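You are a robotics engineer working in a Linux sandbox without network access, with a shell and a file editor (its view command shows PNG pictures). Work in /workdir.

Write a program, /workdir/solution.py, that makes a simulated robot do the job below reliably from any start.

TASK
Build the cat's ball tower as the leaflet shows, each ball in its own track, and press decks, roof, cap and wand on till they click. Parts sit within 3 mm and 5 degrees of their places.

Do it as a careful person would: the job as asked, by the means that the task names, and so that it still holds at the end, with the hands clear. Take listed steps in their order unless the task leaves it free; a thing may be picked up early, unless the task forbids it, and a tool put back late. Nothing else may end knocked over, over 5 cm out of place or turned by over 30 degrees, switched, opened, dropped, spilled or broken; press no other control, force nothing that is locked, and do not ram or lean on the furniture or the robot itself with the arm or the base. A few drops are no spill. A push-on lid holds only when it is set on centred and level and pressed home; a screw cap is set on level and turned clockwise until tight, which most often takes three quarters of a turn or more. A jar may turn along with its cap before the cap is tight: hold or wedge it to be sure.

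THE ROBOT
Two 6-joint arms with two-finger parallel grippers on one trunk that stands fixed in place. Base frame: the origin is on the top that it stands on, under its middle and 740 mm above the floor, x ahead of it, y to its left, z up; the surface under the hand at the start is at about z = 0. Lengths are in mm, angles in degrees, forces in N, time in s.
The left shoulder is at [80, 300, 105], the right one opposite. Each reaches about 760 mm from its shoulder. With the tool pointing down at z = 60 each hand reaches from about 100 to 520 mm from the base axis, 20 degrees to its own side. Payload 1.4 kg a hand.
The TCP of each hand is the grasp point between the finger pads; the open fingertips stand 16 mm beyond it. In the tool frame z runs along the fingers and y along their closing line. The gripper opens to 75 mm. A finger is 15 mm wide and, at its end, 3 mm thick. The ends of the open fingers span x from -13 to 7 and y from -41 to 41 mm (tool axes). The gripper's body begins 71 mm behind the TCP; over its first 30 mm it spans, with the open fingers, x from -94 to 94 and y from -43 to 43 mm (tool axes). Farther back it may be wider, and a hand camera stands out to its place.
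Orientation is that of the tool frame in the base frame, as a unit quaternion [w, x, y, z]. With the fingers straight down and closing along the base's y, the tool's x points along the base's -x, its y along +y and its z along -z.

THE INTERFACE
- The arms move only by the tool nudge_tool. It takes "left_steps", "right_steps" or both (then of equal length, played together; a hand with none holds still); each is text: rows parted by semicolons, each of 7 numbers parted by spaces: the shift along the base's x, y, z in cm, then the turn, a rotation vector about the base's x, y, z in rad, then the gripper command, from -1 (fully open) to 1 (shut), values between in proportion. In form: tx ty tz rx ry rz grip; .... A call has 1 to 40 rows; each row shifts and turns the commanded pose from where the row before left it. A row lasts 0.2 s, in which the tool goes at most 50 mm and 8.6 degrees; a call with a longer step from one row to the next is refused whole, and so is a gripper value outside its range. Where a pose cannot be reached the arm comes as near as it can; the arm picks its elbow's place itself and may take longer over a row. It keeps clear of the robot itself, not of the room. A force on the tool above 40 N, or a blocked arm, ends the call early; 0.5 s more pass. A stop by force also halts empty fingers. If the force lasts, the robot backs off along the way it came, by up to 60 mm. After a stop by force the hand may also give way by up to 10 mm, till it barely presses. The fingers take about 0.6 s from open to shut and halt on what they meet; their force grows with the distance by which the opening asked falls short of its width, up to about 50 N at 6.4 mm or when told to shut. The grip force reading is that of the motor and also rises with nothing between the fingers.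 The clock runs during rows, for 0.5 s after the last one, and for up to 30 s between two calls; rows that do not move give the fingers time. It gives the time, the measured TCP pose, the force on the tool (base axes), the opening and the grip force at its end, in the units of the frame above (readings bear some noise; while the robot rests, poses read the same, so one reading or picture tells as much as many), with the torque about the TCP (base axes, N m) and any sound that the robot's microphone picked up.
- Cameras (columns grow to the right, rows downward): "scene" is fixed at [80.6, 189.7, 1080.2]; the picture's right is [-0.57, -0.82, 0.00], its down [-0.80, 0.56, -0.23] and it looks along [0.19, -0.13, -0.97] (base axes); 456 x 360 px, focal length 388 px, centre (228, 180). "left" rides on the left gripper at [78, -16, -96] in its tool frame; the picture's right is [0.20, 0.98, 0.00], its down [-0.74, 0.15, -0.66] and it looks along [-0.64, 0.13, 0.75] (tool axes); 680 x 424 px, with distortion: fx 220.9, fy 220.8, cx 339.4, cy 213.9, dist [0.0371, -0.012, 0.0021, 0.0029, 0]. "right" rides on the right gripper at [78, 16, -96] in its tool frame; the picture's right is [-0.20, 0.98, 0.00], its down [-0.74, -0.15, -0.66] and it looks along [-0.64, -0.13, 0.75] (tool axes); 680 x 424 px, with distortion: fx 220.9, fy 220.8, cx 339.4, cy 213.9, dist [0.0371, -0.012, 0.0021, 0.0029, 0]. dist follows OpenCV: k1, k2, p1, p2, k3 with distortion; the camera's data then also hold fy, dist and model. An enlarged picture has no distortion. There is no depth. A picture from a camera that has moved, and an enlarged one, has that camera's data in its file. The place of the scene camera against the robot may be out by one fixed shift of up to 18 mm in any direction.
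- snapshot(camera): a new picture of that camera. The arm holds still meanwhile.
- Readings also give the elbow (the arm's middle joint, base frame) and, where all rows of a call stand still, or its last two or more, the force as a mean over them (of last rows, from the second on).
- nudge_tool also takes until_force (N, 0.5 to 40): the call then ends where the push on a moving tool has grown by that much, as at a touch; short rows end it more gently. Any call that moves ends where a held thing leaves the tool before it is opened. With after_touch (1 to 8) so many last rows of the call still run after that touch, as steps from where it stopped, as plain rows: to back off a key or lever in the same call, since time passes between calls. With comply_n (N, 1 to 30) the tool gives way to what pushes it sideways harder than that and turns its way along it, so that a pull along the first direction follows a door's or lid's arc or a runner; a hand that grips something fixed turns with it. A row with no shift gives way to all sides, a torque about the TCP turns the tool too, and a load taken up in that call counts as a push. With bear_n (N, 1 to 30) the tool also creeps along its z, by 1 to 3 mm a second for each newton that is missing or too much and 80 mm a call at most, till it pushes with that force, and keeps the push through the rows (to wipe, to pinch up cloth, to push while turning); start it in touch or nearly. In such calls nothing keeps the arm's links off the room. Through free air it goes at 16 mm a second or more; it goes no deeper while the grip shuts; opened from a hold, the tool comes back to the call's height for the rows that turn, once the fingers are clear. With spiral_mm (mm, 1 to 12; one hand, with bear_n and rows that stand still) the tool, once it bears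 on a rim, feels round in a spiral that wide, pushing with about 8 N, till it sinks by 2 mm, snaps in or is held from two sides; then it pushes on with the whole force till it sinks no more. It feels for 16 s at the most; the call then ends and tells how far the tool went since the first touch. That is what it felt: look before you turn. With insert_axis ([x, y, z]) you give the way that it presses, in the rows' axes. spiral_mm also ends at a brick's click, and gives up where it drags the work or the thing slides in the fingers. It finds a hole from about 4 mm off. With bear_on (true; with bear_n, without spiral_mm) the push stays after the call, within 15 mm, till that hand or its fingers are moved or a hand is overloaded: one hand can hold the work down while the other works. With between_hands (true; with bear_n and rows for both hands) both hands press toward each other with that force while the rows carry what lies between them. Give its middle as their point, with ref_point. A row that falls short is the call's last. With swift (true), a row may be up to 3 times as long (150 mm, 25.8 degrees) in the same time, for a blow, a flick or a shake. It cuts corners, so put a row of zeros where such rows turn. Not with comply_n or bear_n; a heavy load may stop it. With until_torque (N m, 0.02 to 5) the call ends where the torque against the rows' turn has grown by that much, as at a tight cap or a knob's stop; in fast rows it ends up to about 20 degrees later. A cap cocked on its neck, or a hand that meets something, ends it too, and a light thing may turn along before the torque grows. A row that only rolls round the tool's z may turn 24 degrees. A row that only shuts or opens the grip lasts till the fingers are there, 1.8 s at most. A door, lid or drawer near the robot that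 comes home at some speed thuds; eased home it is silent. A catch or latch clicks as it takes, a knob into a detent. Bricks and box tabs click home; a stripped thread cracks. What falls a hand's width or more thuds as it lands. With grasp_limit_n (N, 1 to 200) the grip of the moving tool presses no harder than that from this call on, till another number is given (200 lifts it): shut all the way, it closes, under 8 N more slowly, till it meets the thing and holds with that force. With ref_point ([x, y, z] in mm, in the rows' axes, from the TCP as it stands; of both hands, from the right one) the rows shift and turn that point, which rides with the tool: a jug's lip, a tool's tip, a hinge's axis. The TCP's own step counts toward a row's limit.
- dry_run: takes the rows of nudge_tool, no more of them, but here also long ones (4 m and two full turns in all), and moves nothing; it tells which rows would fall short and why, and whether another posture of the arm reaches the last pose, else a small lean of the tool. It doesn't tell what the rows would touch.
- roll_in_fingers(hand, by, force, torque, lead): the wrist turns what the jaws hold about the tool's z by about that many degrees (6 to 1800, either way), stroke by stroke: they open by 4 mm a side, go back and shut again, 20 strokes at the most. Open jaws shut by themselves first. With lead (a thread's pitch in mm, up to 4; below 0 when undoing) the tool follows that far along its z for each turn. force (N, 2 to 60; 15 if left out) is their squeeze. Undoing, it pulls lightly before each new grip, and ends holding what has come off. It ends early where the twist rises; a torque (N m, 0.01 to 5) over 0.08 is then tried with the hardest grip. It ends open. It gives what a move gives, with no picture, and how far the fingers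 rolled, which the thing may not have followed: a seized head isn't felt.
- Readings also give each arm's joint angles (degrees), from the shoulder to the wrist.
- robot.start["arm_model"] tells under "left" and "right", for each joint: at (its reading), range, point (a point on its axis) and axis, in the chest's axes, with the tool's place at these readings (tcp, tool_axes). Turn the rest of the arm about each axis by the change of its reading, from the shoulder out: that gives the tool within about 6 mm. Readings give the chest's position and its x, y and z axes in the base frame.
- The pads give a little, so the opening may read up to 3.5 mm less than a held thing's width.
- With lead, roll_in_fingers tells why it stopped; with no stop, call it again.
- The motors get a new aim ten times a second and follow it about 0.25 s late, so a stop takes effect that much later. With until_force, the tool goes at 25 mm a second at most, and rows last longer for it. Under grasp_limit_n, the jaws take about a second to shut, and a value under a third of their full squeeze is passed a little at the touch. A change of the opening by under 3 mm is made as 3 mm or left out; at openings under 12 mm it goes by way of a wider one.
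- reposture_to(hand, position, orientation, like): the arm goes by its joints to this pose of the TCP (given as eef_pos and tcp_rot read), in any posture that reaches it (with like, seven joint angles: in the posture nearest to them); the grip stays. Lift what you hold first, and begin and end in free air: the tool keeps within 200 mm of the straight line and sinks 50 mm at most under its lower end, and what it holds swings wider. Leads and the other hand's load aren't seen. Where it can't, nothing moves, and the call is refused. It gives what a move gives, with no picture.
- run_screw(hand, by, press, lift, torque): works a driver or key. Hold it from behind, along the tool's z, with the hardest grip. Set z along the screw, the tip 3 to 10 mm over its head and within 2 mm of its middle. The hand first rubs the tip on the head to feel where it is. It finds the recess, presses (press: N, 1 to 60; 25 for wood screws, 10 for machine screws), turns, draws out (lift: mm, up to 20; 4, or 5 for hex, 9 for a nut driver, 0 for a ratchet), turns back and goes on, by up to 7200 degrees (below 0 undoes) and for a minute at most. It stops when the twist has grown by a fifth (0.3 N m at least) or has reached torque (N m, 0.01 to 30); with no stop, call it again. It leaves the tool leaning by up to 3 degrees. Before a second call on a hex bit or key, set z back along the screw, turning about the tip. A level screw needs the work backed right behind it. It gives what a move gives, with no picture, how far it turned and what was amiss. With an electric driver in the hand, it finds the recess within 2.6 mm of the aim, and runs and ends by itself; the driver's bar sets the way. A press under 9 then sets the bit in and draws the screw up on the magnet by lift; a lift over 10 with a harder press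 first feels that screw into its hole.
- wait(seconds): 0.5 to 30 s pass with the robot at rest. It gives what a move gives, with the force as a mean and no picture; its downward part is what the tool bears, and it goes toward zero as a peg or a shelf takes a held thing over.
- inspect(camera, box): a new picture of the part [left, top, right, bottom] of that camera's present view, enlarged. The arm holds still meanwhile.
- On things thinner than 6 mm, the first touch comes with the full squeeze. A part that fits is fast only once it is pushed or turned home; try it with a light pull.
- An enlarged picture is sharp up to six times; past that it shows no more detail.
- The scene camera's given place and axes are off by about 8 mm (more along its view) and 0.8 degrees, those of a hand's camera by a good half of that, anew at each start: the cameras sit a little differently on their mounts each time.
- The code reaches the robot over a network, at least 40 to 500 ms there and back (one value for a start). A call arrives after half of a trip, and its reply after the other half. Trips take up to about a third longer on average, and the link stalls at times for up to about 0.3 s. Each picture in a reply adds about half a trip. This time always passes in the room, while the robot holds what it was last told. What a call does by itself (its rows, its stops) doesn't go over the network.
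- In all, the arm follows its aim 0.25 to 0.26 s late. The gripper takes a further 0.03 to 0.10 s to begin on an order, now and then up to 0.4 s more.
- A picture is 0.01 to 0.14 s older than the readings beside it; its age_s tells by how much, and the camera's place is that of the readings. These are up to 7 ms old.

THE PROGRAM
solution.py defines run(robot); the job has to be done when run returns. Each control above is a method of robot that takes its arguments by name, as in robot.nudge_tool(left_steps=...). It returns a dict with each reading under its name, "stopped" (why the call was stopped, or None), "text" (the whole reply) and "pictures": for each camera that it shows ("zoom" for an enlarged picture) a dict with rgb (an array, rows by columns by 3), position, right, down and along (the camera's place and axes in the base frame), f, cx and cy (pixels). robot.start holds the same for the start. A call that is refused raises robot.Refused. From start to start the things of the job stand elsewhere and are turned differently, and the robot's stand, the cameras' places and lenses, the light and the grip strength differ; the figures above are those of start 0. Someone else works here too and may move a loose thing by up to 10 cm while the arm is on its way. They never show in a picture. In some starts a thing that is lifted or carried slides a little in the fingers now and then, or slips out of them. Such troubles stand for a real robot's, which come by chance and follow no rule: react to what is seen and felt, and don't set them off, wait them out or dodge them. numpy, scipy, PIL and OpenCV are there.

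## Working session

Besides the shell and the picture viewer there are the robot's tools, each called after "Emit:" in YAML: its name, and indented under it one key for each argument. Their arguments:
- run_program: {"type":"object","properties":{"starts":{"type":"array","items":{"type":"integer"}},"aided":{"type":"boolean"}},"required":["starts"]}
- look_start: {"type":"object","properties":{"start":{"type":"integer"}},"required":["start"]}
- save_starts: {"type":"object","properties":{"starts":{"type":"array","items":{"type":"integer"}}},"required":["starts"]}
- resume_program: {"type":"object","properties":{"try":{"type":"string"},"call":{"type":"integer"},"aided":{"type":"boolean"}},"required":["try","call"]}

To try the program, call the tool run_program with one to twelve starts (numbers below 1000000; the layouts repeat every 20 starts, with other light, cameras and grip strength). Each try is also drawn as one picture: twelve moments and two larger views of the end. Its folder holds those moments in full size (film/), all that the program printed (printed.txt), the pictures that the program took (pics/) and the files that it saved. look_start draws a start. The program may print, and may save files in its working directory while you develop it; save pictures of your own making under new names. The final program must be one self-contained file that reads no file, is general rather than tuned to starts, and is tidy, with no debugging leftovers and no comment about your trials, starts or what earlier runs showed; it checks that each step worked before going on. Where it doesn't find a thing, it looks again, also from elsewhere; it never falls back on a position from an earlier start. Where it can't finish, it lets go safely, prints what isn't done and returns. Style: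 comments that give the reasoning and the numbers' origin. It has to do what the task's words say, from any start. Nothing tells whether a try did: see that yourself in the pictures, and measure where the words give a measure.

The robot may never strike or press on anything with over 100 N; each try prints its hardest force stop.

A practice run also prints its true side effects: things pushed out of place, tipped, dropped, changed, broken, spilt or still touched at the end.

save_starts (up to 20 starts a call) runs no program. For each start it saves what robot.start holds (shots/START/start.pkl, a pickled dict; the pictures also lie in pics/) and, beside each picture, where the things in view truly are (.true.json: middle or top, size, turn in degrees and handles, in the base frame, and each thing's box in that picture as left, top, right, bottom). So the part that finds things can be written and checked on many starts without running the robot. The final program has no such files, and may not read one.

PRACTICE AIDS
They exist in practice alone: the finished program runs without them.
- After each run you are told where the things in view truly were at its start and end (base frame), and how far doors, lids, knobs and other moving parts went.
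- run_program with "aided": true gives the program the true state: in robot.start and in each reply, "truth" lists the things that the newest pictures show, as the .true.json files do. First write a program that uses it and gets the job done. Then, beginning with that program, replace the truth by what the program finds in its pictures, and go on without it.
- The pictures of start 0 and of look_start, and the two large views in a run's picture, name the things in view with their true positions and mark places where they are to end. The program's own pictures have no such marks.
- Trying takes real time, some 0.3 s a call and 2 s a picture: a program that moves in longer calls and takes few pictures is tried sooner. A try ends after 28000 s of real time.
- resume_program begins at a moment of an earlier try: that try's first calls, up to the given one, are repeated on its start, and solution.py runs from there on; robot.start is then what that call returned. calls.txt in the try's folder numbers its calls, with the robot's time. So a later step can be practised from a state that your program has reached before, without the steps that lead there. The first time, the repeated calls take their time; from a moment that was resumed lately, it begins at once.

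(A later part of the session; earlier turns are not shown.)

View /workdir/pics/mont0.png

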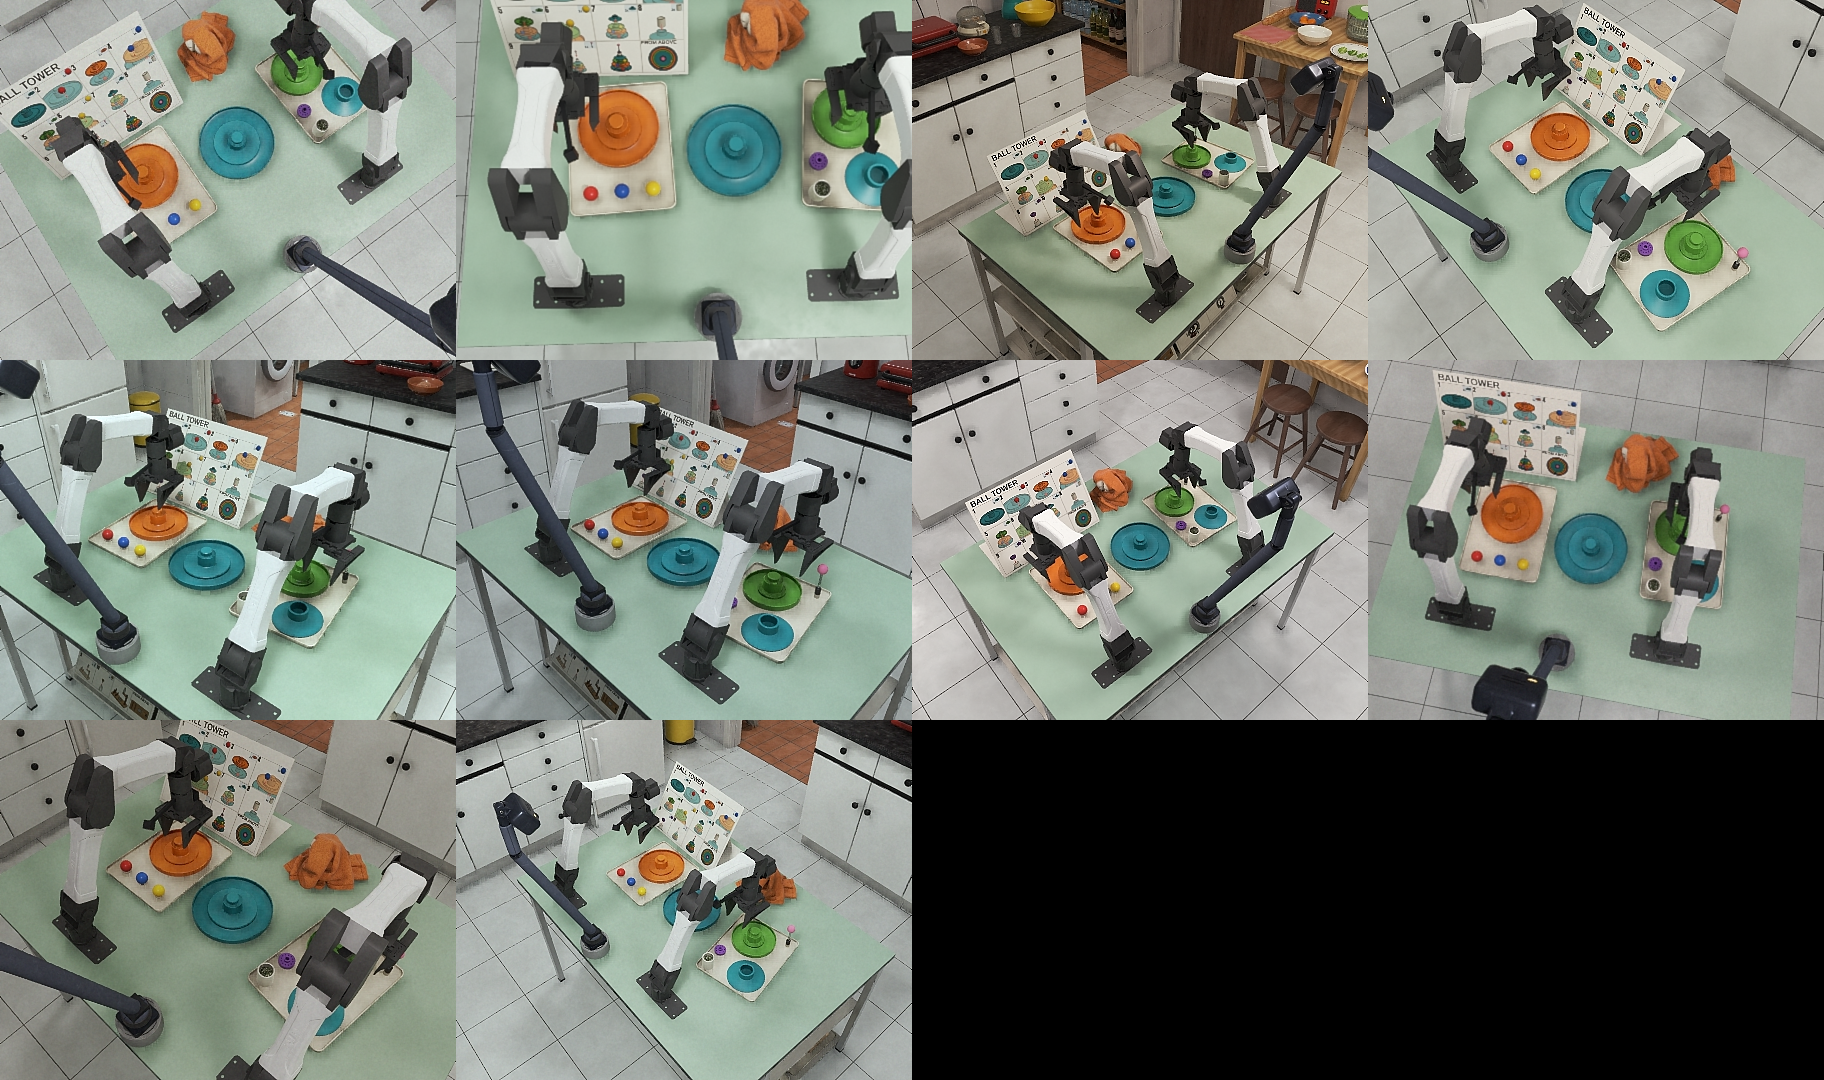

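View /workdir/pics/mont1.png

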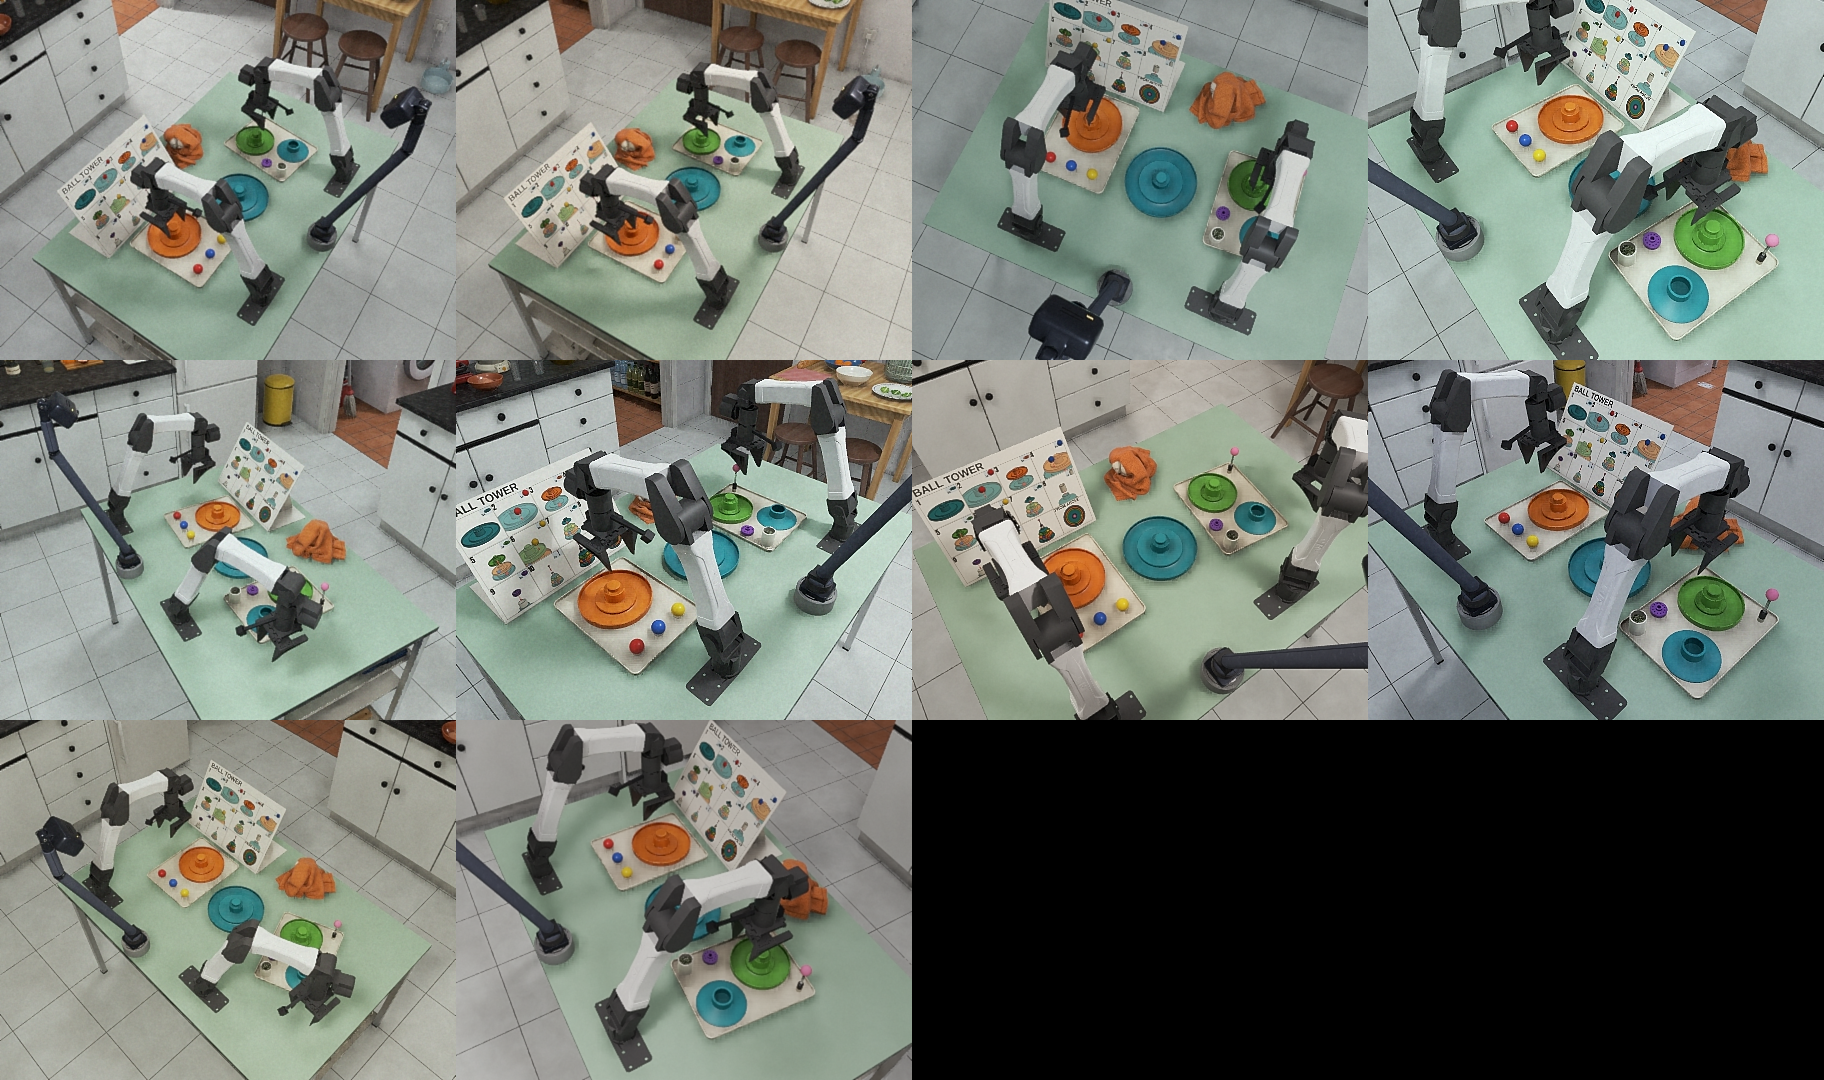

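```bash
cd /workdir; python3 - <<'E'
import pickle,json
import numpy as np
for i in range(20):
    T={}
    for c in ['scene','left','right']:
        for t in json.load(open(f'shots/{i}/pics/000_{c}.true.json'))['things']:
            T[(t['name'],tuple(t['centre']))]=t
    s=pickle.load(open(f'shots/{i}/start.pkl','rb'))
    print(i, s['left_eef_pos'], s['right_eef_pos'], s['left_tcp_rot'], s['right_tcp_rot'], s['chest position'], s['pictures']['scene']['position'], s['pictures']['scene']['f'], s['pictures']['left']['f'])
    print('    ', '; '.join(f"{k[0].split()[-1] if 'deck' not in k[0] else k[0].split()[0]} {[int(x) for x in k[1]]}" + (f" y{t.get('yaw')}" if 'tray' in k[0] or 'leaf' in k[0] else '') for k,t in T.items()))
    if i in(3,5): print([ (k[0],t.get('size'),t.get('foot_top_z')) for k,t in T.items()])
E
```

```text
0 [398.2, 295.2, 115.3] [397.9, -295.0, 121.7] [-0.005, -0.002, 1.0, -0.004] [-0.011, 0.002, 1.0, 0.005] [0.2, 0.0, 105.1] [  80.6  189.7 1080.2] 387.9 220.9
     foot [365, -41, 30]; ball [279, 303, 22]; ball [279, 233, 22]; ball [279, 163, 22]; pot [257, -262, 28]; wide [432, 232, 33]; narrow [446, -323, 33]; roof [302, -389, 24]; cap [329, -260, 16]; tray [387, 232, 7] y-90.0; tray [381, -344, 9] y-89.0; leaflet [657, 228, 133] y-90.0; t-shirt [673, -141, 32]
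1 [397.8, 294.3, 115.2] [397.9, -294.8, 122.8] [-0.005, -0.002, 1.0, -0.005] [-0.009, 0.003, 1.0, 0.006] [0.1, 0.0, 105.2] [  61.    62.8 1108. ] 494.5 220.9
     foot [372, -54, 30]; ball [274, 274, 22]; ball [278, 204, 22]; ball [283, 134, 22]; pot [266, -239, 28]; wide [431, 213, 33]; narrow [447, -321, 33]; roof [296, -370, 24]; cap [338, -246, 16]; wand [491, -433, 59]; tray [380, -335, 9] y-95.0; tray [386, 210, 7] y-87.0; leaflet [664, 256, 133] y-90.0; t-shirt [673, -141, 32]
2 [397.3, 294.4, 113.9] [397.6, -295.2, 121.7] [-0.007, -0.001, 1.0, -0.004] [-0.011, 0.004, 1.0, 0.004] [0.1, -0.1, 104.9] [-535.7 1059.4 1168.4] 494.5 220.9
     foot [362, -56, 30]; ball [282, 290, 22]; ball [282, 220, 22]; pot [257, -274, 28]; wide [435, 220, 33]; narrow [449, -323, 33]; roof [309, -398, 24]; cap [328, -268, 16]; tray [385, -349, 9] y-85.0; tray [390, 220, 7] y-90.0; leaflet [671, 213, 133] y-91.0; t-shirt [673, -141, 32]
3 [397.3, 294.0, 119.1] [397.3, -294.6, 125.5] [-0.006, -0.004, 1.0, -0.007] [-0.009, 0.003, 1.0, 0.006] [-0.0, -0.1, 105.0] [-216.1 -662.4 1233.8] 494.5 220.9
     foot [325, -99, 30]; ball [232, 240, 22]; ball [232, 170, 22]; ball [232, 100, 22]; pot [235, -282, 28]; wide [385, 170, 33]; narrow [412, -374, 33]; roof [258, -414, 24]; cap [306, -292, 16]; wand [449, -489, 59]; tray [343, -384, 9] y-99.0; tray [340, 170, 7] y-90.0; leaflet [617, 162, 133] y-88.0; t-shirt [623, -191, 32]
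[('ball tower foot', [221.0, 221.0, 60.0], [0.0, 60.0]), ('track ball', [35.0, 35.0, 35.0], [4.0, 39.0]), ('track ball', [35.0, 35.0, 35.0], [4.0, 39.0]), ('track ball', [35.0, 35.0, 35.0], [4.0, 39.0]), ('catnip pot', [41.0, 41.0, 48.0], [4.0, 52.0]), ('wide deck', [191.0, 191.0, 58.0], [4.0, 62.0]), ('narrow deck', [161.0, 161.0, 58.0], [4.0, 62.0]), ('tower roof', [130.0, 130.0, 40.0], [4.0, 44.0]), ('vented cap', [42.0, 42.0, 23.0], [4.0, 27.0]), ('teaser wand', [28.0, 28.0, 108.0], [5.0, 113.0]), ('parts tray', [240.0, 310.0, 17.0], [0.0, 17.0]), ('parts tray', [240.0, 310.0, 13.0], [0.0, 13.0]), ('leaflet', [420.0, 193.0, 265.0], [0.0, 265.0]), ('orange t-shirt', None, None)]
4 [396.9, 294.6, 113.0] [399.0, -294.6, 122.0] [-0.006, -0.004, 1.0, -0.005] [-0.008, 0.002, 1.0, 0.004] [0.1, 0.0, 104.9] [-467.2 -697.2  878.2] 494.5 220.9
     foot [367, 42, 30]; ball [279, 369, 22]; ball [281, 299, 22]; ball [283, 229, 22]; pot [286, -157, 28]; wide [434, 304, 33]; narrow [480, -202, 33]; roof [341, -280, 24]; cap [358, -149, 16]; wand [545, -304, 59]; tray [389, 303, 7] y-88.0; tray [416, -229, 9] y-84.0; leaflet [664, 298, 133] y-89.0; t-shirt [673, -41, 32]
5 [397.3, 294.3, 114.7] [398.3, -295.3, 122.3] [-0.007, -0.001, 1.0, -0.005] [-0.009, 0.003, 1.0, 0.004] [-0.1, -0.2, 105.1] [-513.4 -804.4  872.8] 494.5 220.9
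     foot [326, 6, 30]; ball [232, 340, 22]; ball [232, 270, 22]; ball [232, 200, 22]; wide [385, 270, 33]; narrow [403, -254, 33]; roof [269, -340, 24]; cap [278, -209, 16]; wand [473, -352, 59]; tray [340, 270, 7] y-90.0; tray [341, -285, 9] y-81.0; leaflet [620, 284, 133] y-90.0; t-shirt [623, -91, 32]
[('ball tower foot', [221.0, 221.0, 60.0], [0.0, 60.0]), ('track ball', [35.0, 35.0, 35.0], [4.0, 39.0]), ('track ball', [35.0, 35.0, 35.0], [4.0, 39.0]), ('track ball', [35.0, 35.0, 35.0], [4.0, 39.0]), ('wide deck', [191.0, 191.0, 58.0], [4.0, 62.0]), ('narrow deck', [161.0, 161.0, 58.0], [4.0, 62.0]), ('tower roof', [130.0, 130.0, 40.0], [4.0, 44.0]), ('vented cap', [42.0, 42.0, 23.0], [4.0, 27.0]), ('teaser wand', [28.0, 28.0, 108.0], [5.0, 113.0]), ('parts tray', [240.0, 310.0, 13.0], [0.0, 13.0]), ('parts tray', [240.0, 310.0, 17.0], [0.0, 17.0]), ('leaflet', [420.0, 193.0, 265.0], [0.0, 265.0]), ('orange t-shirt', None, None)]
6 [397.7, 294.1, 114.2] [397.8, -294.4, 122.2] [-0.005, -0.002, 1.0, -0.005] [-0.011, 0.003, 1.0, 0.005] [-0.0, -0.2, 105.1] [-508.8  735.4 1430.3] 494.5 220.9
     foot [373, -41, 30]; ball [282, 290, 22]; ball [282, 150, 22]; pot [273, -219, 28]; wide [435, 220, 33]; narrow [458, -293, 33]; roof [309, -349, 24]; cap [345, -222, 16]; tray [391, -310, 9] y-93.0; tray [390, 220, 7] y-90.0; leaflet [670, 204, 133] y-90.0; t-shirt [673, -141, 32]
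7 [396.8, 293.7, 115.8] [397.8, -294.9, 122.1] [-0.006, -0.003, 1.0, -0.007] [-0.01, 0.004, 1.0, 0.006] [0.1, 0.1, 104.9] [-108.1 -116.1 1424.8] 494.5 220.9
     foot [320, -38, 30]; ball [232, 290, 22]; ball [232, 220, 22]; ball [232, 150, 22]; pot [231, -236, 28]; wide [385, 220, 33]; narrow [421, -296, 33]; roof [277, -363, 24]; cap [303, -234, 16]; wand [478, -403, 59]; tray [356, -318, 9] y-88.0; tray [340, 220, 7] y-90.0; leaflet [623, 262, 133] y-89.0; t-shirt [623, -141, 32]
8 [397.4, 293.9, 114.4] [398.7, -294.4, 122.1] [-0.007, -0.003, 1.0, -0.007] [-0.01, 0.003, 1.0, 0.004] [-0.2, -0.1, 104.9] [-142.7 -377.2  905.4] 415.7 220.9
     foot [379, 62, 30]; ball [282, 390, 22]; ball [282, 320, 22]; ball [282, 250, 22]; pot [272, -137, 28]; wide [435, 320, 33]; narrow [447, -230, 33]; roof [293, -270, 24]; cap [343, -148, 16]; wand [484, -346, 59]; tray [390, 320, 7] y-90.0; tray [379, -240, 9] y-99.0; leaflet [667, 355, 133] y-89.0; t-shirt [673, -41, 32]
9 [396.3, 294.8, 114.8] [398.4, -295.1, 121.6] [-0.007, -0.002, 1.0, -0.004] [-0.01, 0.003, 1.0, 0.006] [-0.2, -0.1, 105.2] [ -452.3 -1026.9  1408.1] 494.5 220.9
     foot [379, -87, 30]; ball [282, 240, 22]; ball [282, 170, 22]; ball [282, 100, 22]; pot [252, -318, 28]; wide [435, 170, 33]; narrow [450, -344, 33]; roof [319, -435, 24]; cap [323, -303, 16]; wand [524, -439, 59]; tray [389, -377, 9] y-78.0; tray [390, 170, 7] y-90.0; leaflet [669, 212, 133] y-92.0; t-shirt [673, -191, 32]
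10 [398.4, 294.2, 121.1] [397.4, -294.3, 126.2] [-0.004, -0.003, 1.0, -0.006] [-0.01, 0.004, 1.0, 0.005] [-0.1, -0.1, 105.0] [-264.   959.8 1455.8] 494.5 220.9
     foot [337, 5, 30]; ball [282, 340, 22]; ball [282, 270, 22]; ball [282, 200, 22]; pot [266, -183, 28]; wide [435, 270, 33]; narrow [442, -276, 33]; roof [288, -316, 24]; cap [337, -194, 16]; wand [478, -390, 59]; tray [390, 270, 7] y-90.0; tray [373, -285, 9] y-99.0; leaflet [661, 257, 133] y-90.0; t-shirt [673, -91, 32]
11 [397.4, 294.5, 114.9] [397.7, -294.2, 122.3] [-0.006, -0.002, 1.0, -0.005] [-0.01, 0.003, 1.0, 0.006] [-0.0, -0.1, 105.0] [-248.6 1046.7 1389. ] 494.5 220.9
     foot [359, -67, 30]; ball [282, 290, 22]; ball [282, 220, 22]; pot [268, -247, 28]; wide [435, 220, 33]; narrow [453, -319, 33]; roof [305, -376, 24]; cap [340, -249, 16]; tray [387, -336, 9] y-92.0; tray [390, 220, 7] y-90.0; leaflet [663, 247, 133] y-92.0; t-shirt [673, -141, 32]
12 [397.4, 294.0, 114.3] [398.3, -294.5, 121.8] [-0.006, -0.001, 1.0, -0.006] [-0.01, 0.003, 1.0, 0.006] [0.1, -0.0, 104.9] [ -77.7 -100.8 1433.5] 494.5 220.9
     foot [344, 0, 30]; ball [282, 340, 22]; ball [282, 270, 22]; ball [282, 200, 22]; pot [252, -213, 28]; wide [435, 270, 33]; narrow [444, -265, 33]; roof [303, -338, 24]; cap [324, -208, 16]; wand [506, -369, 59]; tray [390, 270, 7] y-90.0; tray [380, -290, 9] y-86.0; leaflet [660, 290, 133] y-90.0; t-shirt [673, -91, 32]
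13 [397.5, 293.8, 115.8] [398.1, -294.4, 122.7] [-0.006, -0.003, 1.0, -0.006] [-0.009, 0.002, 1.0, 0.005] [-0.1, 0.2, 104.9] [ -64.1 -593.2  876.7] 429.0 220.9
     foot [375, -91, 30]; ball [282, 240, 22]; ball [282, 170, 22]; ball [282, 100, 22]; pot [272, -270, 28]; wide [435, 170, 33]; narrow [455, -348, 33]; roof [305, -401, 24]; cap [344, -275, 16]; wand [502, -459, 59]; tray [388, -363, 9] y-94.0; tray [390, 170, 7] y-90.0; leaflet [665, 217, 133] y-91.0; t-shirt [673, -191, 32]
14 [396.8, 294.6, 114.0] [186.2, -628.3, 117.5] [-0.007, -0.002, 1.0, -0.004] [-0.006, 0.008, 1.0, 0.0] [-0.0, 0.2, 105.2] [ -363.9 -1324.2  1280.4] 494.5 220.9
     foot [380, -150, 30]; ball [282, 186, 22]; ball [279, 116, 22]; ball [275, 46, 22]; pot [258, -327, 28]; wide [431, 109, 33]; narrow [447, -389, 33]; roof [302, -454, 24]; cap [330, -326, 16]; wand [503, -497, 59]; tray [386, 111, 7] y-93.0; leaflet [660, 140, 133] y-90.0; tray [381, -410, 9] y-89.0
15 [397.4, 294.8, 114.8] [398.1, -294.5, 122.2] [-0.006, -0.003, 1.0, -0.006] [-0.01, 0.003, 1.0, 0.006] [0.0, -0.0, 105.1] [-181.7  710.   758.5] 383.0 220.9
     foot [326, 60, 30]; ball [231, 406, 22]; ball [232, 336, 22]; ball [232, 266, 22]; pot [211, -115, 28]; wide [385, 336, 33]; narrow [400, -178, 33]; roof [255, -243, 24]; cap [283, -115, 16]; wand [455, -286, 59]; tray [340, 336, 7] y-90.0; tray [334, -199, 9] y-89.0; leaflet [623, 356, 133] y-90.0; t-shirt [623, -41, 32]
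16 [397.7, 294.6, 114.7] [176.2, -531.6, 122.2] [-0.005, -0.004, 1.0, -0.006] [-0.007, 0.006, 1.0, 0.002] [-0.1, -0.2, 105.1] [-103.1  314.7  974.8] 394.4 220.9
     foot [377, -95, 30]; ball [282, 170, 22]; ball [282, 100, 22]; pot [270, -275, 28]; wide [435, 170, 33]; narrow [449, -361, 33]; roof [297, -407, 24]; cap [342, -283, 16]; wand [491, -474, 59]; tray [390, 170, 7] y-90.0; leaflet [673, 213, 133] y-91.0; tray [382, -373, 9] y-97.0
17 [396.1, 294.8, 114.3] [397.7, -294.2, 121.9] [-0.007, -0.002, 1.0, -0.006] [-0.011, 0.002, 1.0, 0.005] [0.1, 0.0, 105.0] [-203.2 -629.5  798. ] 407.1 220.9
     foot [326, -112, 30]; ball [232, 240, 22]; ball [232, 170, 22]; ball [232, 100, 22]; pot [237, -292, 28]; wide [385, 170, 33]; narrow [421, -368, 33]; roof [271, -422, 24]; cap [308, -296, 16]; wand [469, -478, 59]; tray [354, -384, 9] y-93.0; tray [340, 170, 7] y-90.0; leaflet [610, 190, 133] y-90.0; t-shirt [623, -191, 32]
18 [397.5, 294.9, 114.6] [186.3, -629.3, 118.1] [-0.007, -0.003, 1.0, -0.004] [-0.004, 0.009, 1.0, -0.001] [0.2, -0.2, 105.0] [-437.3 -933.4 1550.4] 494.5 220.9
     foot [377, -141, 30]; ball [282, 190, 22]; ball [282, 120, 22]; ball [282, 50, 22]; pot [259, -410, 28]; wide [435, 120, 33]; narrow [458, -405, 33]; roof [343, -515, 24]; cap [327, -384, 16]; wand [546, -487, 59]; tray [390, 120, 7] y-90.0; leaflet [660, 140, 133] y-90.0; tray [403, -447, 9] y-70.0
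19 [398.3, 294.3, 113.8] [398.0, -294.3, 121.7] [-0.004, -0.003, 1.0, -0.005] [-0.01, 0.003, 1.0, 0.005] [0.2, -0.0, 104.9] [ -82.1 -811.6 1125.1] 494.5 220.9
     foot [366, -49, 30]; ball [282, 290, 22]; ball [282, 220, 22]; ball [282, 150, 22]; pot [278, -222, 28]; wide [435, 220, 33]; narrow [460, -303, 33]; roof [309, -353, 24]; cap [350, -228, 16]; wand [504, -415, 59]; tray [392, -317, 9] y-95.0; tray [390, 220, 7] y-90.0; leaflet [668, 215, 133] y-91.0; t-shirt [673, -141, 32]
```

```bash
mkdir -p /workdir/dev; cd /workdir; cat > solution.py <<'E'
import numpy as np, pickle
from scipy.spatial.transform import Rotation as Rot
DOWN=np.diag([-1.,1,-1])
def R_of(q): return Rot.from_quat([q[1],q[2],q[3],q[0]]).as_matrix()
def run(robot):
    st=dict(robot.start)
    def show(r,h):
        print(r['clock'],h,r[h+'_eef_pos'],np.round(Rot.from_matrix(R_of(r[h+'_tcp_rot'])@DOWN.T).as_rotvec(degrees=True),1),r[h+'_contact_force'],r[h+'_joint angles'],r['stopped'],list(r.get('pictures',{})))
    def rel(h,d,rv=(0,0,0),g=-1):
        d=np.array(d,float); rv=np.radians(rv)
        n=int(max(1,np.ceil(np.linalg.norm(d)/30),np.ceil(np.linalg.norm(rv)/0.12)))
        row=' '.join(f'{v:.4f}' for v in [*(d/n/10),*(rv/n),g])
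        r=robot.nudge_tool(**{h+'_steps':';'.join([row]*n)}); show(r,h); return r
    r=rel('left',(0,0,100)); print(r['text'])
    r=rel('left',(0,0,0))
    r=rel('left',(0,0,0))
    r=rel('left',(-60,-40,0),(0,-25,0))
    r=robot.snapshot(camera='left'); print(r['text'])
    r=robot.inspect(camera='left',box=[170,60,510,272]); print(r['text'], {k:v for k,v in r['pictures']['zoom'].items() if k!='rgb'}, r['pictures']['zoom']['rgb'].shape)
    r=rel('left',(-150,200,0),(0,25,0))
    r=rel('right',(0,0,100))
    r=rel('right',(-150,-250,0))
    r=robot.snapshot(camera='scene')
    for b in ([55,5,225,135],[60,20,140,80],[130,20,215,85],[60,60,140,125],[130,60,215,125],[90,110,200,230],[180,145,270,235],[265,130,375,260]):
        r=robot.inspect(camera='scene',box=b); print({k:v for k,v in r['pictures']['zoom'].items() if k!='rgb'}, r['pictures']['zoom']['rgb'].shape)
E
```

```text
(no output)
```

Emit:
run_program:
  starts: [7]
  aided: true

```text
start 7: the program ran to its end; ended at 12 s after 18 calls; force stops 0; side effects: none; picture: runs/003_start7/film.png
truly, at the start (base frame, mm): ball tower foot middle [320.0, -38.0, 30.0], turned -94.0 degrees; track ball middle [232.0, 290.0, 22.0], turned -90.0 degrees; track ball middle [232.0, 220.0, 22.0], turned -90.0 degrees; track ball middle [232.0, 150.0, 22.0], turned -90.0 degrees; catnip pot middle [231.0, -236.0, 28.0], turned -88.0 degrees; wide deck middle [385.0, 220.0, 33.0], turned -90.0 degrees; narrow deck middle [421.0, -296.0, 33.0], turned -88.0 degrees; tower roof middle [277.0, -363.0, 24.0], turned -88.0 degrees; vented cap middle [303.0, -234.0, 16.0], turned -88.0 degrees; teaser wand middle [478.0, -403.0, 59.0], turned -88.0 degrees; parts tray middle [356.0, -318.0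, 9.0], turned -88.0 degrees; parts tray middle [340.0, 220.0, 7.0], turned -90.0 degrees; leaflet middle [623.0, 262.0, 133.0], turned -89.0 degrees; orange t-shirt middle [623.0, -141.0, 32.0], its own corners (two of the hem, then the upper outer ends) [[544.0, -145.0, 1.0], [616.0, -137.0, 1.0], [672.0, -239.0, 1.0], [568.0, -64.0, 1.0]], the middle of its top edge [707.0, -164.0, 5.0], 21% lying open
truly, at the end (base frame, mm): ball tower foot middle [320.0, -38.0, 30.0], turned -94.0 degrees; track ball middle [232.0, 290.0, 22.0], turned -90.0 degrees; track ball middle [232.0, 220.0, 22.0], turned -90.0 degrees; track ball middle [232.0, 150.0, 22.0], turned -90.0 degrees; catnip pot middle [231.0, -236.0, 28.0], turned -88.0 degrees; wide deck middle [385.0, 220.0, 33.0], turned -90.0 degrees; narrow deck middle [421.0, -296.0, 33.0], turned -88.0 degrees; tower roof middle [277.0, -363.0, 24.0], turned -88.0 degrees; vented cap middle [303.0, -234.0, 16.0], turned -88.0 degrees; teaser wand middle [478.0, -403.0, 59.0], turned -88.0 degrees; parts tray middle [356.0, -318.0, 9.0], turned -88.0 degrees; parts tray middle [340.0, 220.0, 7.0], turned -90.0 degrees
n': array([0.4125, 0.1697, 0.895 ]), 'along': array([ 0.8946,  0.1099, -0.4332]), 'f': 444.9, 'cx': 340.9, 'cy': 306.7, 'age_s': 0.043} (423, 680, 3)
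6.9 left [188.7, 449.5, 146.7] [-1.3 -0.2  2.2] [-1.7, -1.8, -2.8] [-42.0, -8.6, 0.0, 107.6, 81.6, 88.9, -39.8] None []
8.0 right [397.3, -295.2, 148.1] [ 0.7  0.6 -0.3] [-4.5, -0.6, -2.3] [0.4, 26.0, 0.0, 67.4, 87.2, 89.3, 0.8] None []
10.6 right [245.9, -539.2, 148.3] [ 0.7  0.7 -1.9] [-3.8, 2.6, -2.8] [-46.3, 14.6, 0.0, 82.9, 83.6, 90.0, -44.4] None []
{'position': array([-108.1, -116.1, 1424.8]), 'right': array([ 0.1771, -0.9842,  0.    ]), 'down': array([-0.9404, -0.1692, -0.2949]), 'along': array([ 0.2902,  0.0522, -0.9555]), 'f': 1326.5, 'cx': 464.0, 'cy': 475.1, 'age_s': 0.077} (360, 456, 3)
{'position': array([-108.1, -116.1, 1424.8]), 'right': array([ 0.1771, -0.9842,  0.    ]), 'down': array([-0.9404, -0.1692, -0.2949]), 'along': array([ 0.2902,  0.0522, -0.9555]), 'f': 2818.9, 'cx': 957.6, 'cy': 921.0, 'age_s': 0.057} (360, 456, 3)
{'position': array([-108.1, -116.1, 1424.8]), 'right': array([ 0.1771, -0.9842,  0.    ]), 'down': array([-0.9404, -0.1692, -0.2949]), 'along': array([ 0.2902,  0.0522, -0.9555]), 'f': 2653.1, 'cx': 525.7, 'cy': 864.0, 'age_s': 0.058} (360, 456, 3)
{'position': array([-108.1, -116.1, 1424.8]), 'right': array([ 0.1771, -0.9842,  0.    ]), 'down': array([-0.9404, -0.1692, -0.2949]), 'along': array([ 0.2902,  0.0522, -0.9555]), 'f': 2739.0, 'cx': 936.9, 'cy': 664.6, 'age_s': 0.115} (360, 456, 3)
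{'position': array([-108.1, -116.1, 1424.8]), 'right': array([ 0.1771, -0.9842,  0.    ]), 'down': array([-0.9404, -0.1692, -0.2949]), 'along': array([ 0.2902,  0.0522, -0.9555]), 'f': 2653.1, 'cx': 525.7, 'cy': 649.4, 'age_s': 0.095} (360, 456, 3)
{'position': array([-108.1, -116.1, 1424.8]), 'right': array([ 0.1771, -0.9842,  0.    ]), 'down': array([-0.9404, -0.1692, -0.2949]), 'along': array([ 0.2902,  0.0522, -0.9555]), 'f': 1483.6, 'cx': 477.0, 'cy': 210.0, 'age_s': 0.096} (360, 456, 3)
{'position': array([-108.1, -116.1, 1424.8]), 'right': array([ 0.1771, -0.9842,  0.    ]), 'down': array([-0.9404, -0.1692, -0.2949]), 'along': array([ 0.2902,  0.0522, -0.9555]), 'f': 1978.2, 'cx': 240.0, 'cy': 140.0, 'age_s': 0.086} (360, 456, 3)
{'position': array([-108.1, -116.1, 1424.8]), 'right': array([ 0.1771, -0.9842,  0.    ]), 'down': array([-0.9404, -0.1692, -0.2949]), 'along': array([ 0.2902,  0.0522, -0.9555]), 'f': 1369.5, 'cx': -26.8, 'cy': 138.5, 'age_s': 0.077} (360, 456, 3)
```

```bash
cd /workdir/runs/003_start7; ls . pics film; cat printed.txt | head -90; cat calls.txt | cut -c1-200
```

```text
.:
calls.txt
film
film.png
pics
printed.txt
solution.py

film:
00_0s.png
01_0s.png
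02_7s.png
03_7s.png
04_7s.png
05_7s.png
06_11s.png
07_11s.png
08_11s.png
09_11s.png
10_12s.png
11_12s.png

pics:
000_left.json
000_left.png
000_right.json
000_right.png
000_scene.json
000_scene.png
005_left.json
005_left.png
006_zoom.json
006_zoom.png
011_scene.json
011_scene.png
012_zoom.json
012_zoom.png
013_zoom.json
013_zoom.png
014_zoom.json
014_zoom.png
015_zoom.json
015_zoom.png
016_zoom.json
016_zoom.png
017_zoom.json
017_zoom.png
018_zoom.json
018_zoom.png
019_zoom.json
019_zoom.png
1.0 left [398.2, 294.1, 151.1] [-0.8 -0.6  0.3] [-4.2, 0.2, -1.8] [0.5, 25.2, 0.0, 67.6, 86.7, 89.2, 0.8] None []
clock: 1.0
left_eef_pos: [398.2, 294.1, 151.1]
left_tcp_rot: [0.005, -0.003, 1.0, -0.007]
left_contact_force: [-4.2, 0.2, -1.8]
left_wrist_torque: [0.01, -0.07, 0.01]
left_grip_width: 75.0
left_grasp_force: 0.0
left_joint angles: [0.5, 25.2, 0.0, 67.6, 86.7, 89.2, 0.8]
left_elbow: [192.0, 299.0, 344.1]
left hand out of reach, approached as far as the arm can: row 2 (row 2: joint 4 at its end (1 is at the shoulder); short by 15.0 mm and 0.0 degrees)
right_eef_pos: [397.8, -294.7, 122.0]
right_tcp_rot: [-0.01, 0.004, 1.0, 0.006]
right_contact_force: [0.3, 0.1, -0.9]
right_wrist_torque: [-0.02, 0.0, -0.03]
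right_grip_width: 75.0
right_grasp_force: 0.2
right_joint angles: [0.4, 25.9, 0.0, 73.5, 81.7, 89.3, 0.8]
right_elbow: [195.2, -299.1, 342.1]
left joints allow a turn about the tool's z of: [120.0, -120.0]
chest position: [0.1, 0.1, 104.9]
chest axes: [[1.0, 0.0, 0.0], [0.0, 1.0, 0.0], [0.0, 0.0, 1.0]]
1.9 left [395.6, 294.1, 151.6] [-0.8  0.1  0.2] [-3.9, -0.2, -2.5] [0.5, 25.2, 0.0, 67.6, 87.3, 89.2, 0.8] None []
2.7 left [395.7, 294.1, 151.6] [-0.8  0.1  0.2] [-3.5, -0.6, -1.0] [0.5, 25.2, 0.0, 67.6, 87.3, 89.2, 0.8] None []
4.1 left [330.3, 253.5, 150.9] [ -1.6 -22.4  -1. ] [1.8, 0.1, 2.2] [9.6, -10.5, 0.0, 108.6, 59.6, 91.9, 8.2] None []
taken
2.01 times; it has an f, cx and cy of its own {'position': array([224.6, 240.9, 209.5]), 'right': array([-0.1719,  0.9793, -0.1065]), 'down': array([0.4125, 0.1697, 0.895 ]), 'along': array([ 0.8946,  0.1099, -0.4332]), 'f': 444.9, 'cx': 340.9, 'cy': 306.7, 'age_s': 0.043} (423, 680, 3)
6.9 left [188.7, 449.5, 146.7] [-1.3 -0.2  2.2] [-1.7, -1.8, -2.8] [-42.0, -8.6, 0.0, 107.6, 81.6, 88.9, -39.8] None []
8.0 right [397.3, -295.2, 148.1] [ 0.7  0.6 -0.3] [-4.5, -0.6, -2.3] [0.4, 26.0, 0.0, 67.4, 87.2, 89.3, 0.8] None []
10.6 right [245.9, -539.2, 148.3] [ 0.7  0.7 -1.9] [-3.8, 2.6, -2.8] [-46.3, 14.6, 0.0, 82.9, 83.6, 90.0, -44.4] None []
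{'position': array([-108.1, -116.1, 1424.8]), 'right': array([ 0.1771, -0.9842,  0.    ]), 'down': array([-0.9404, -0.1692, -0.2949]), 'along': array([ 0.2902,  0.0522, -0.9555]), 'f': 1326.5, 'cx': 464.0, 'cy': 475.1, 'age_s': 0.077} (360, 456, 3)
{'position': array([-108.1, -116.1, 1424.8]), 'right': array([ 0.1771, -0.9842,  0.    ]), 'down': array([-0.9404, -0.1692, -0.2949]), 'along': array([ 0.2902,  0.0522, -0.9555]), 'f': 2818.9, 'cx': 957.6, 'cy': 921.0, 'age_s': 0.057} (360, 456, 3)
{'position': array([-108.1, -116.1, 1424.8]), 'right': array([ 0.1771, -0.9842,  0.    ]), 'down': array([-0.9404, -0.1692, -0.2949]), 'along': array([ 0.2902,  0.0522, -0.9555]), 'f': 2653.1, 'cx': 525.7, 'cy': 864.0, 'age_s': 0.058} (360, 456, 3)
{'position': array([-108.1, -116.1, 1424.8]), 'right': array([ 0.1771, -0.9842,  0.    ]), 'down': array([-0.9404, -0.1692, -0.2949]), 'along': array([ 0.2902,  0.0522, -0.9555]), 'f': 2739.0, 'cx': 936.9, 'cy': 664.6, 'age_s': 0.115} (360, 456, 3)
{'position': array([-108.1, -116.1, 1424.8]), 'right': array([ 0.1771, -0.9842,  0.    ]), 'down': array([-0.9404, -0.1692, -0.2949]), 'along': array([ 0.2902,  0.0522, -0.9555]), 'f': 2653.1, 'cx': 525.7, 'cy': 649.4, 'age_s': 0.095} (360, 456, 3)
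{'position': array([-108.1, -116.1, 1424.8]), 'right': array([ 0.1771, -0.9842,  0.    ]), 'down': array([-0.9404, -0.1692, -0.2949]), 'along': array([ 0.2902,  0.0522, -0.9555]), 'f': 1483.6, 'cx': 477.0, 'cy': 210.0, 'age_s': 0.096} (360, 456, 3)
{'position': array([-108.1, -116.1, 1424.8]), 'right': array([ 0.1771, -0.9842,  0.    ]), 'down': array([-0.9404, -0.1692, -0.2949]), 'along': array([ 0.2902,  0.0522, -0.9555]), 'f': 1978.2, 'cx': 240.0, 'cy': 140.0, 'age_s': 0.086} (360, 456, 3)
{'position': array([-108.1, -116.1, 1424.8]), 'right': array([ 0.1771, -0.9842,  0.    ]), 'down': array([-0.9404, -0.1692, -0.2949]), 'along': array([ 0.2902,  0.0522, -0.9555]), 'f': 1369.5, 'cx': -26.8, 'cy': 138.5, 'age_s': 0.077} (360, 456, 3)
1 1.0 s nudge_tool
2 1.9 s nudge_tool
3 2.7 s nudge_tool
4 4.1 s nudge_tool
5 4.2 s snapshot
6 4.4 s inspect
7 6.9 s nudge_tool
8 8.0 s nudge_tool
9 10.6 s nudge_tool
10 10.7 s snapshot
11 10.9 s inspect
12 11.1 s inspect
13 11.3 s inspect
14 11.5 s inspect
15 11.6 s inspect
16 11.8 s inspect
17 12.0 s inspect
18 12.2 s inspect
```

```bash
cd /workdir/runs/003_start7/pics; python3 - <<'E'
from PIL import Image
import numpy as np
def L(n,s=2): 
    im=Image.open(n).convert('RGB'); return np.array(im.resize((im.width*s,im.height*s),Image.LANCZOS))
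Image.fromarray(np.vstack([np.hstack([L('013_zoom.png'),L('014_zoom.png')]),np.hstack([L('015_zoom.png'),L('016_zoom.png')])])).save('/workdir/pics/a.png')
Image.fromarray(np.vstack([np.hstack([L('012_zoom.png'),L('017_zoom.png')]),np.hstack([L('018_zoom.png'),L('019_zoom.png')])])).save('/workdir/pics/b.png')
Image.fromarray(L('006_zoom.png')).save('/workdir/pics/c.png')
E
```

```text
(no output)
```

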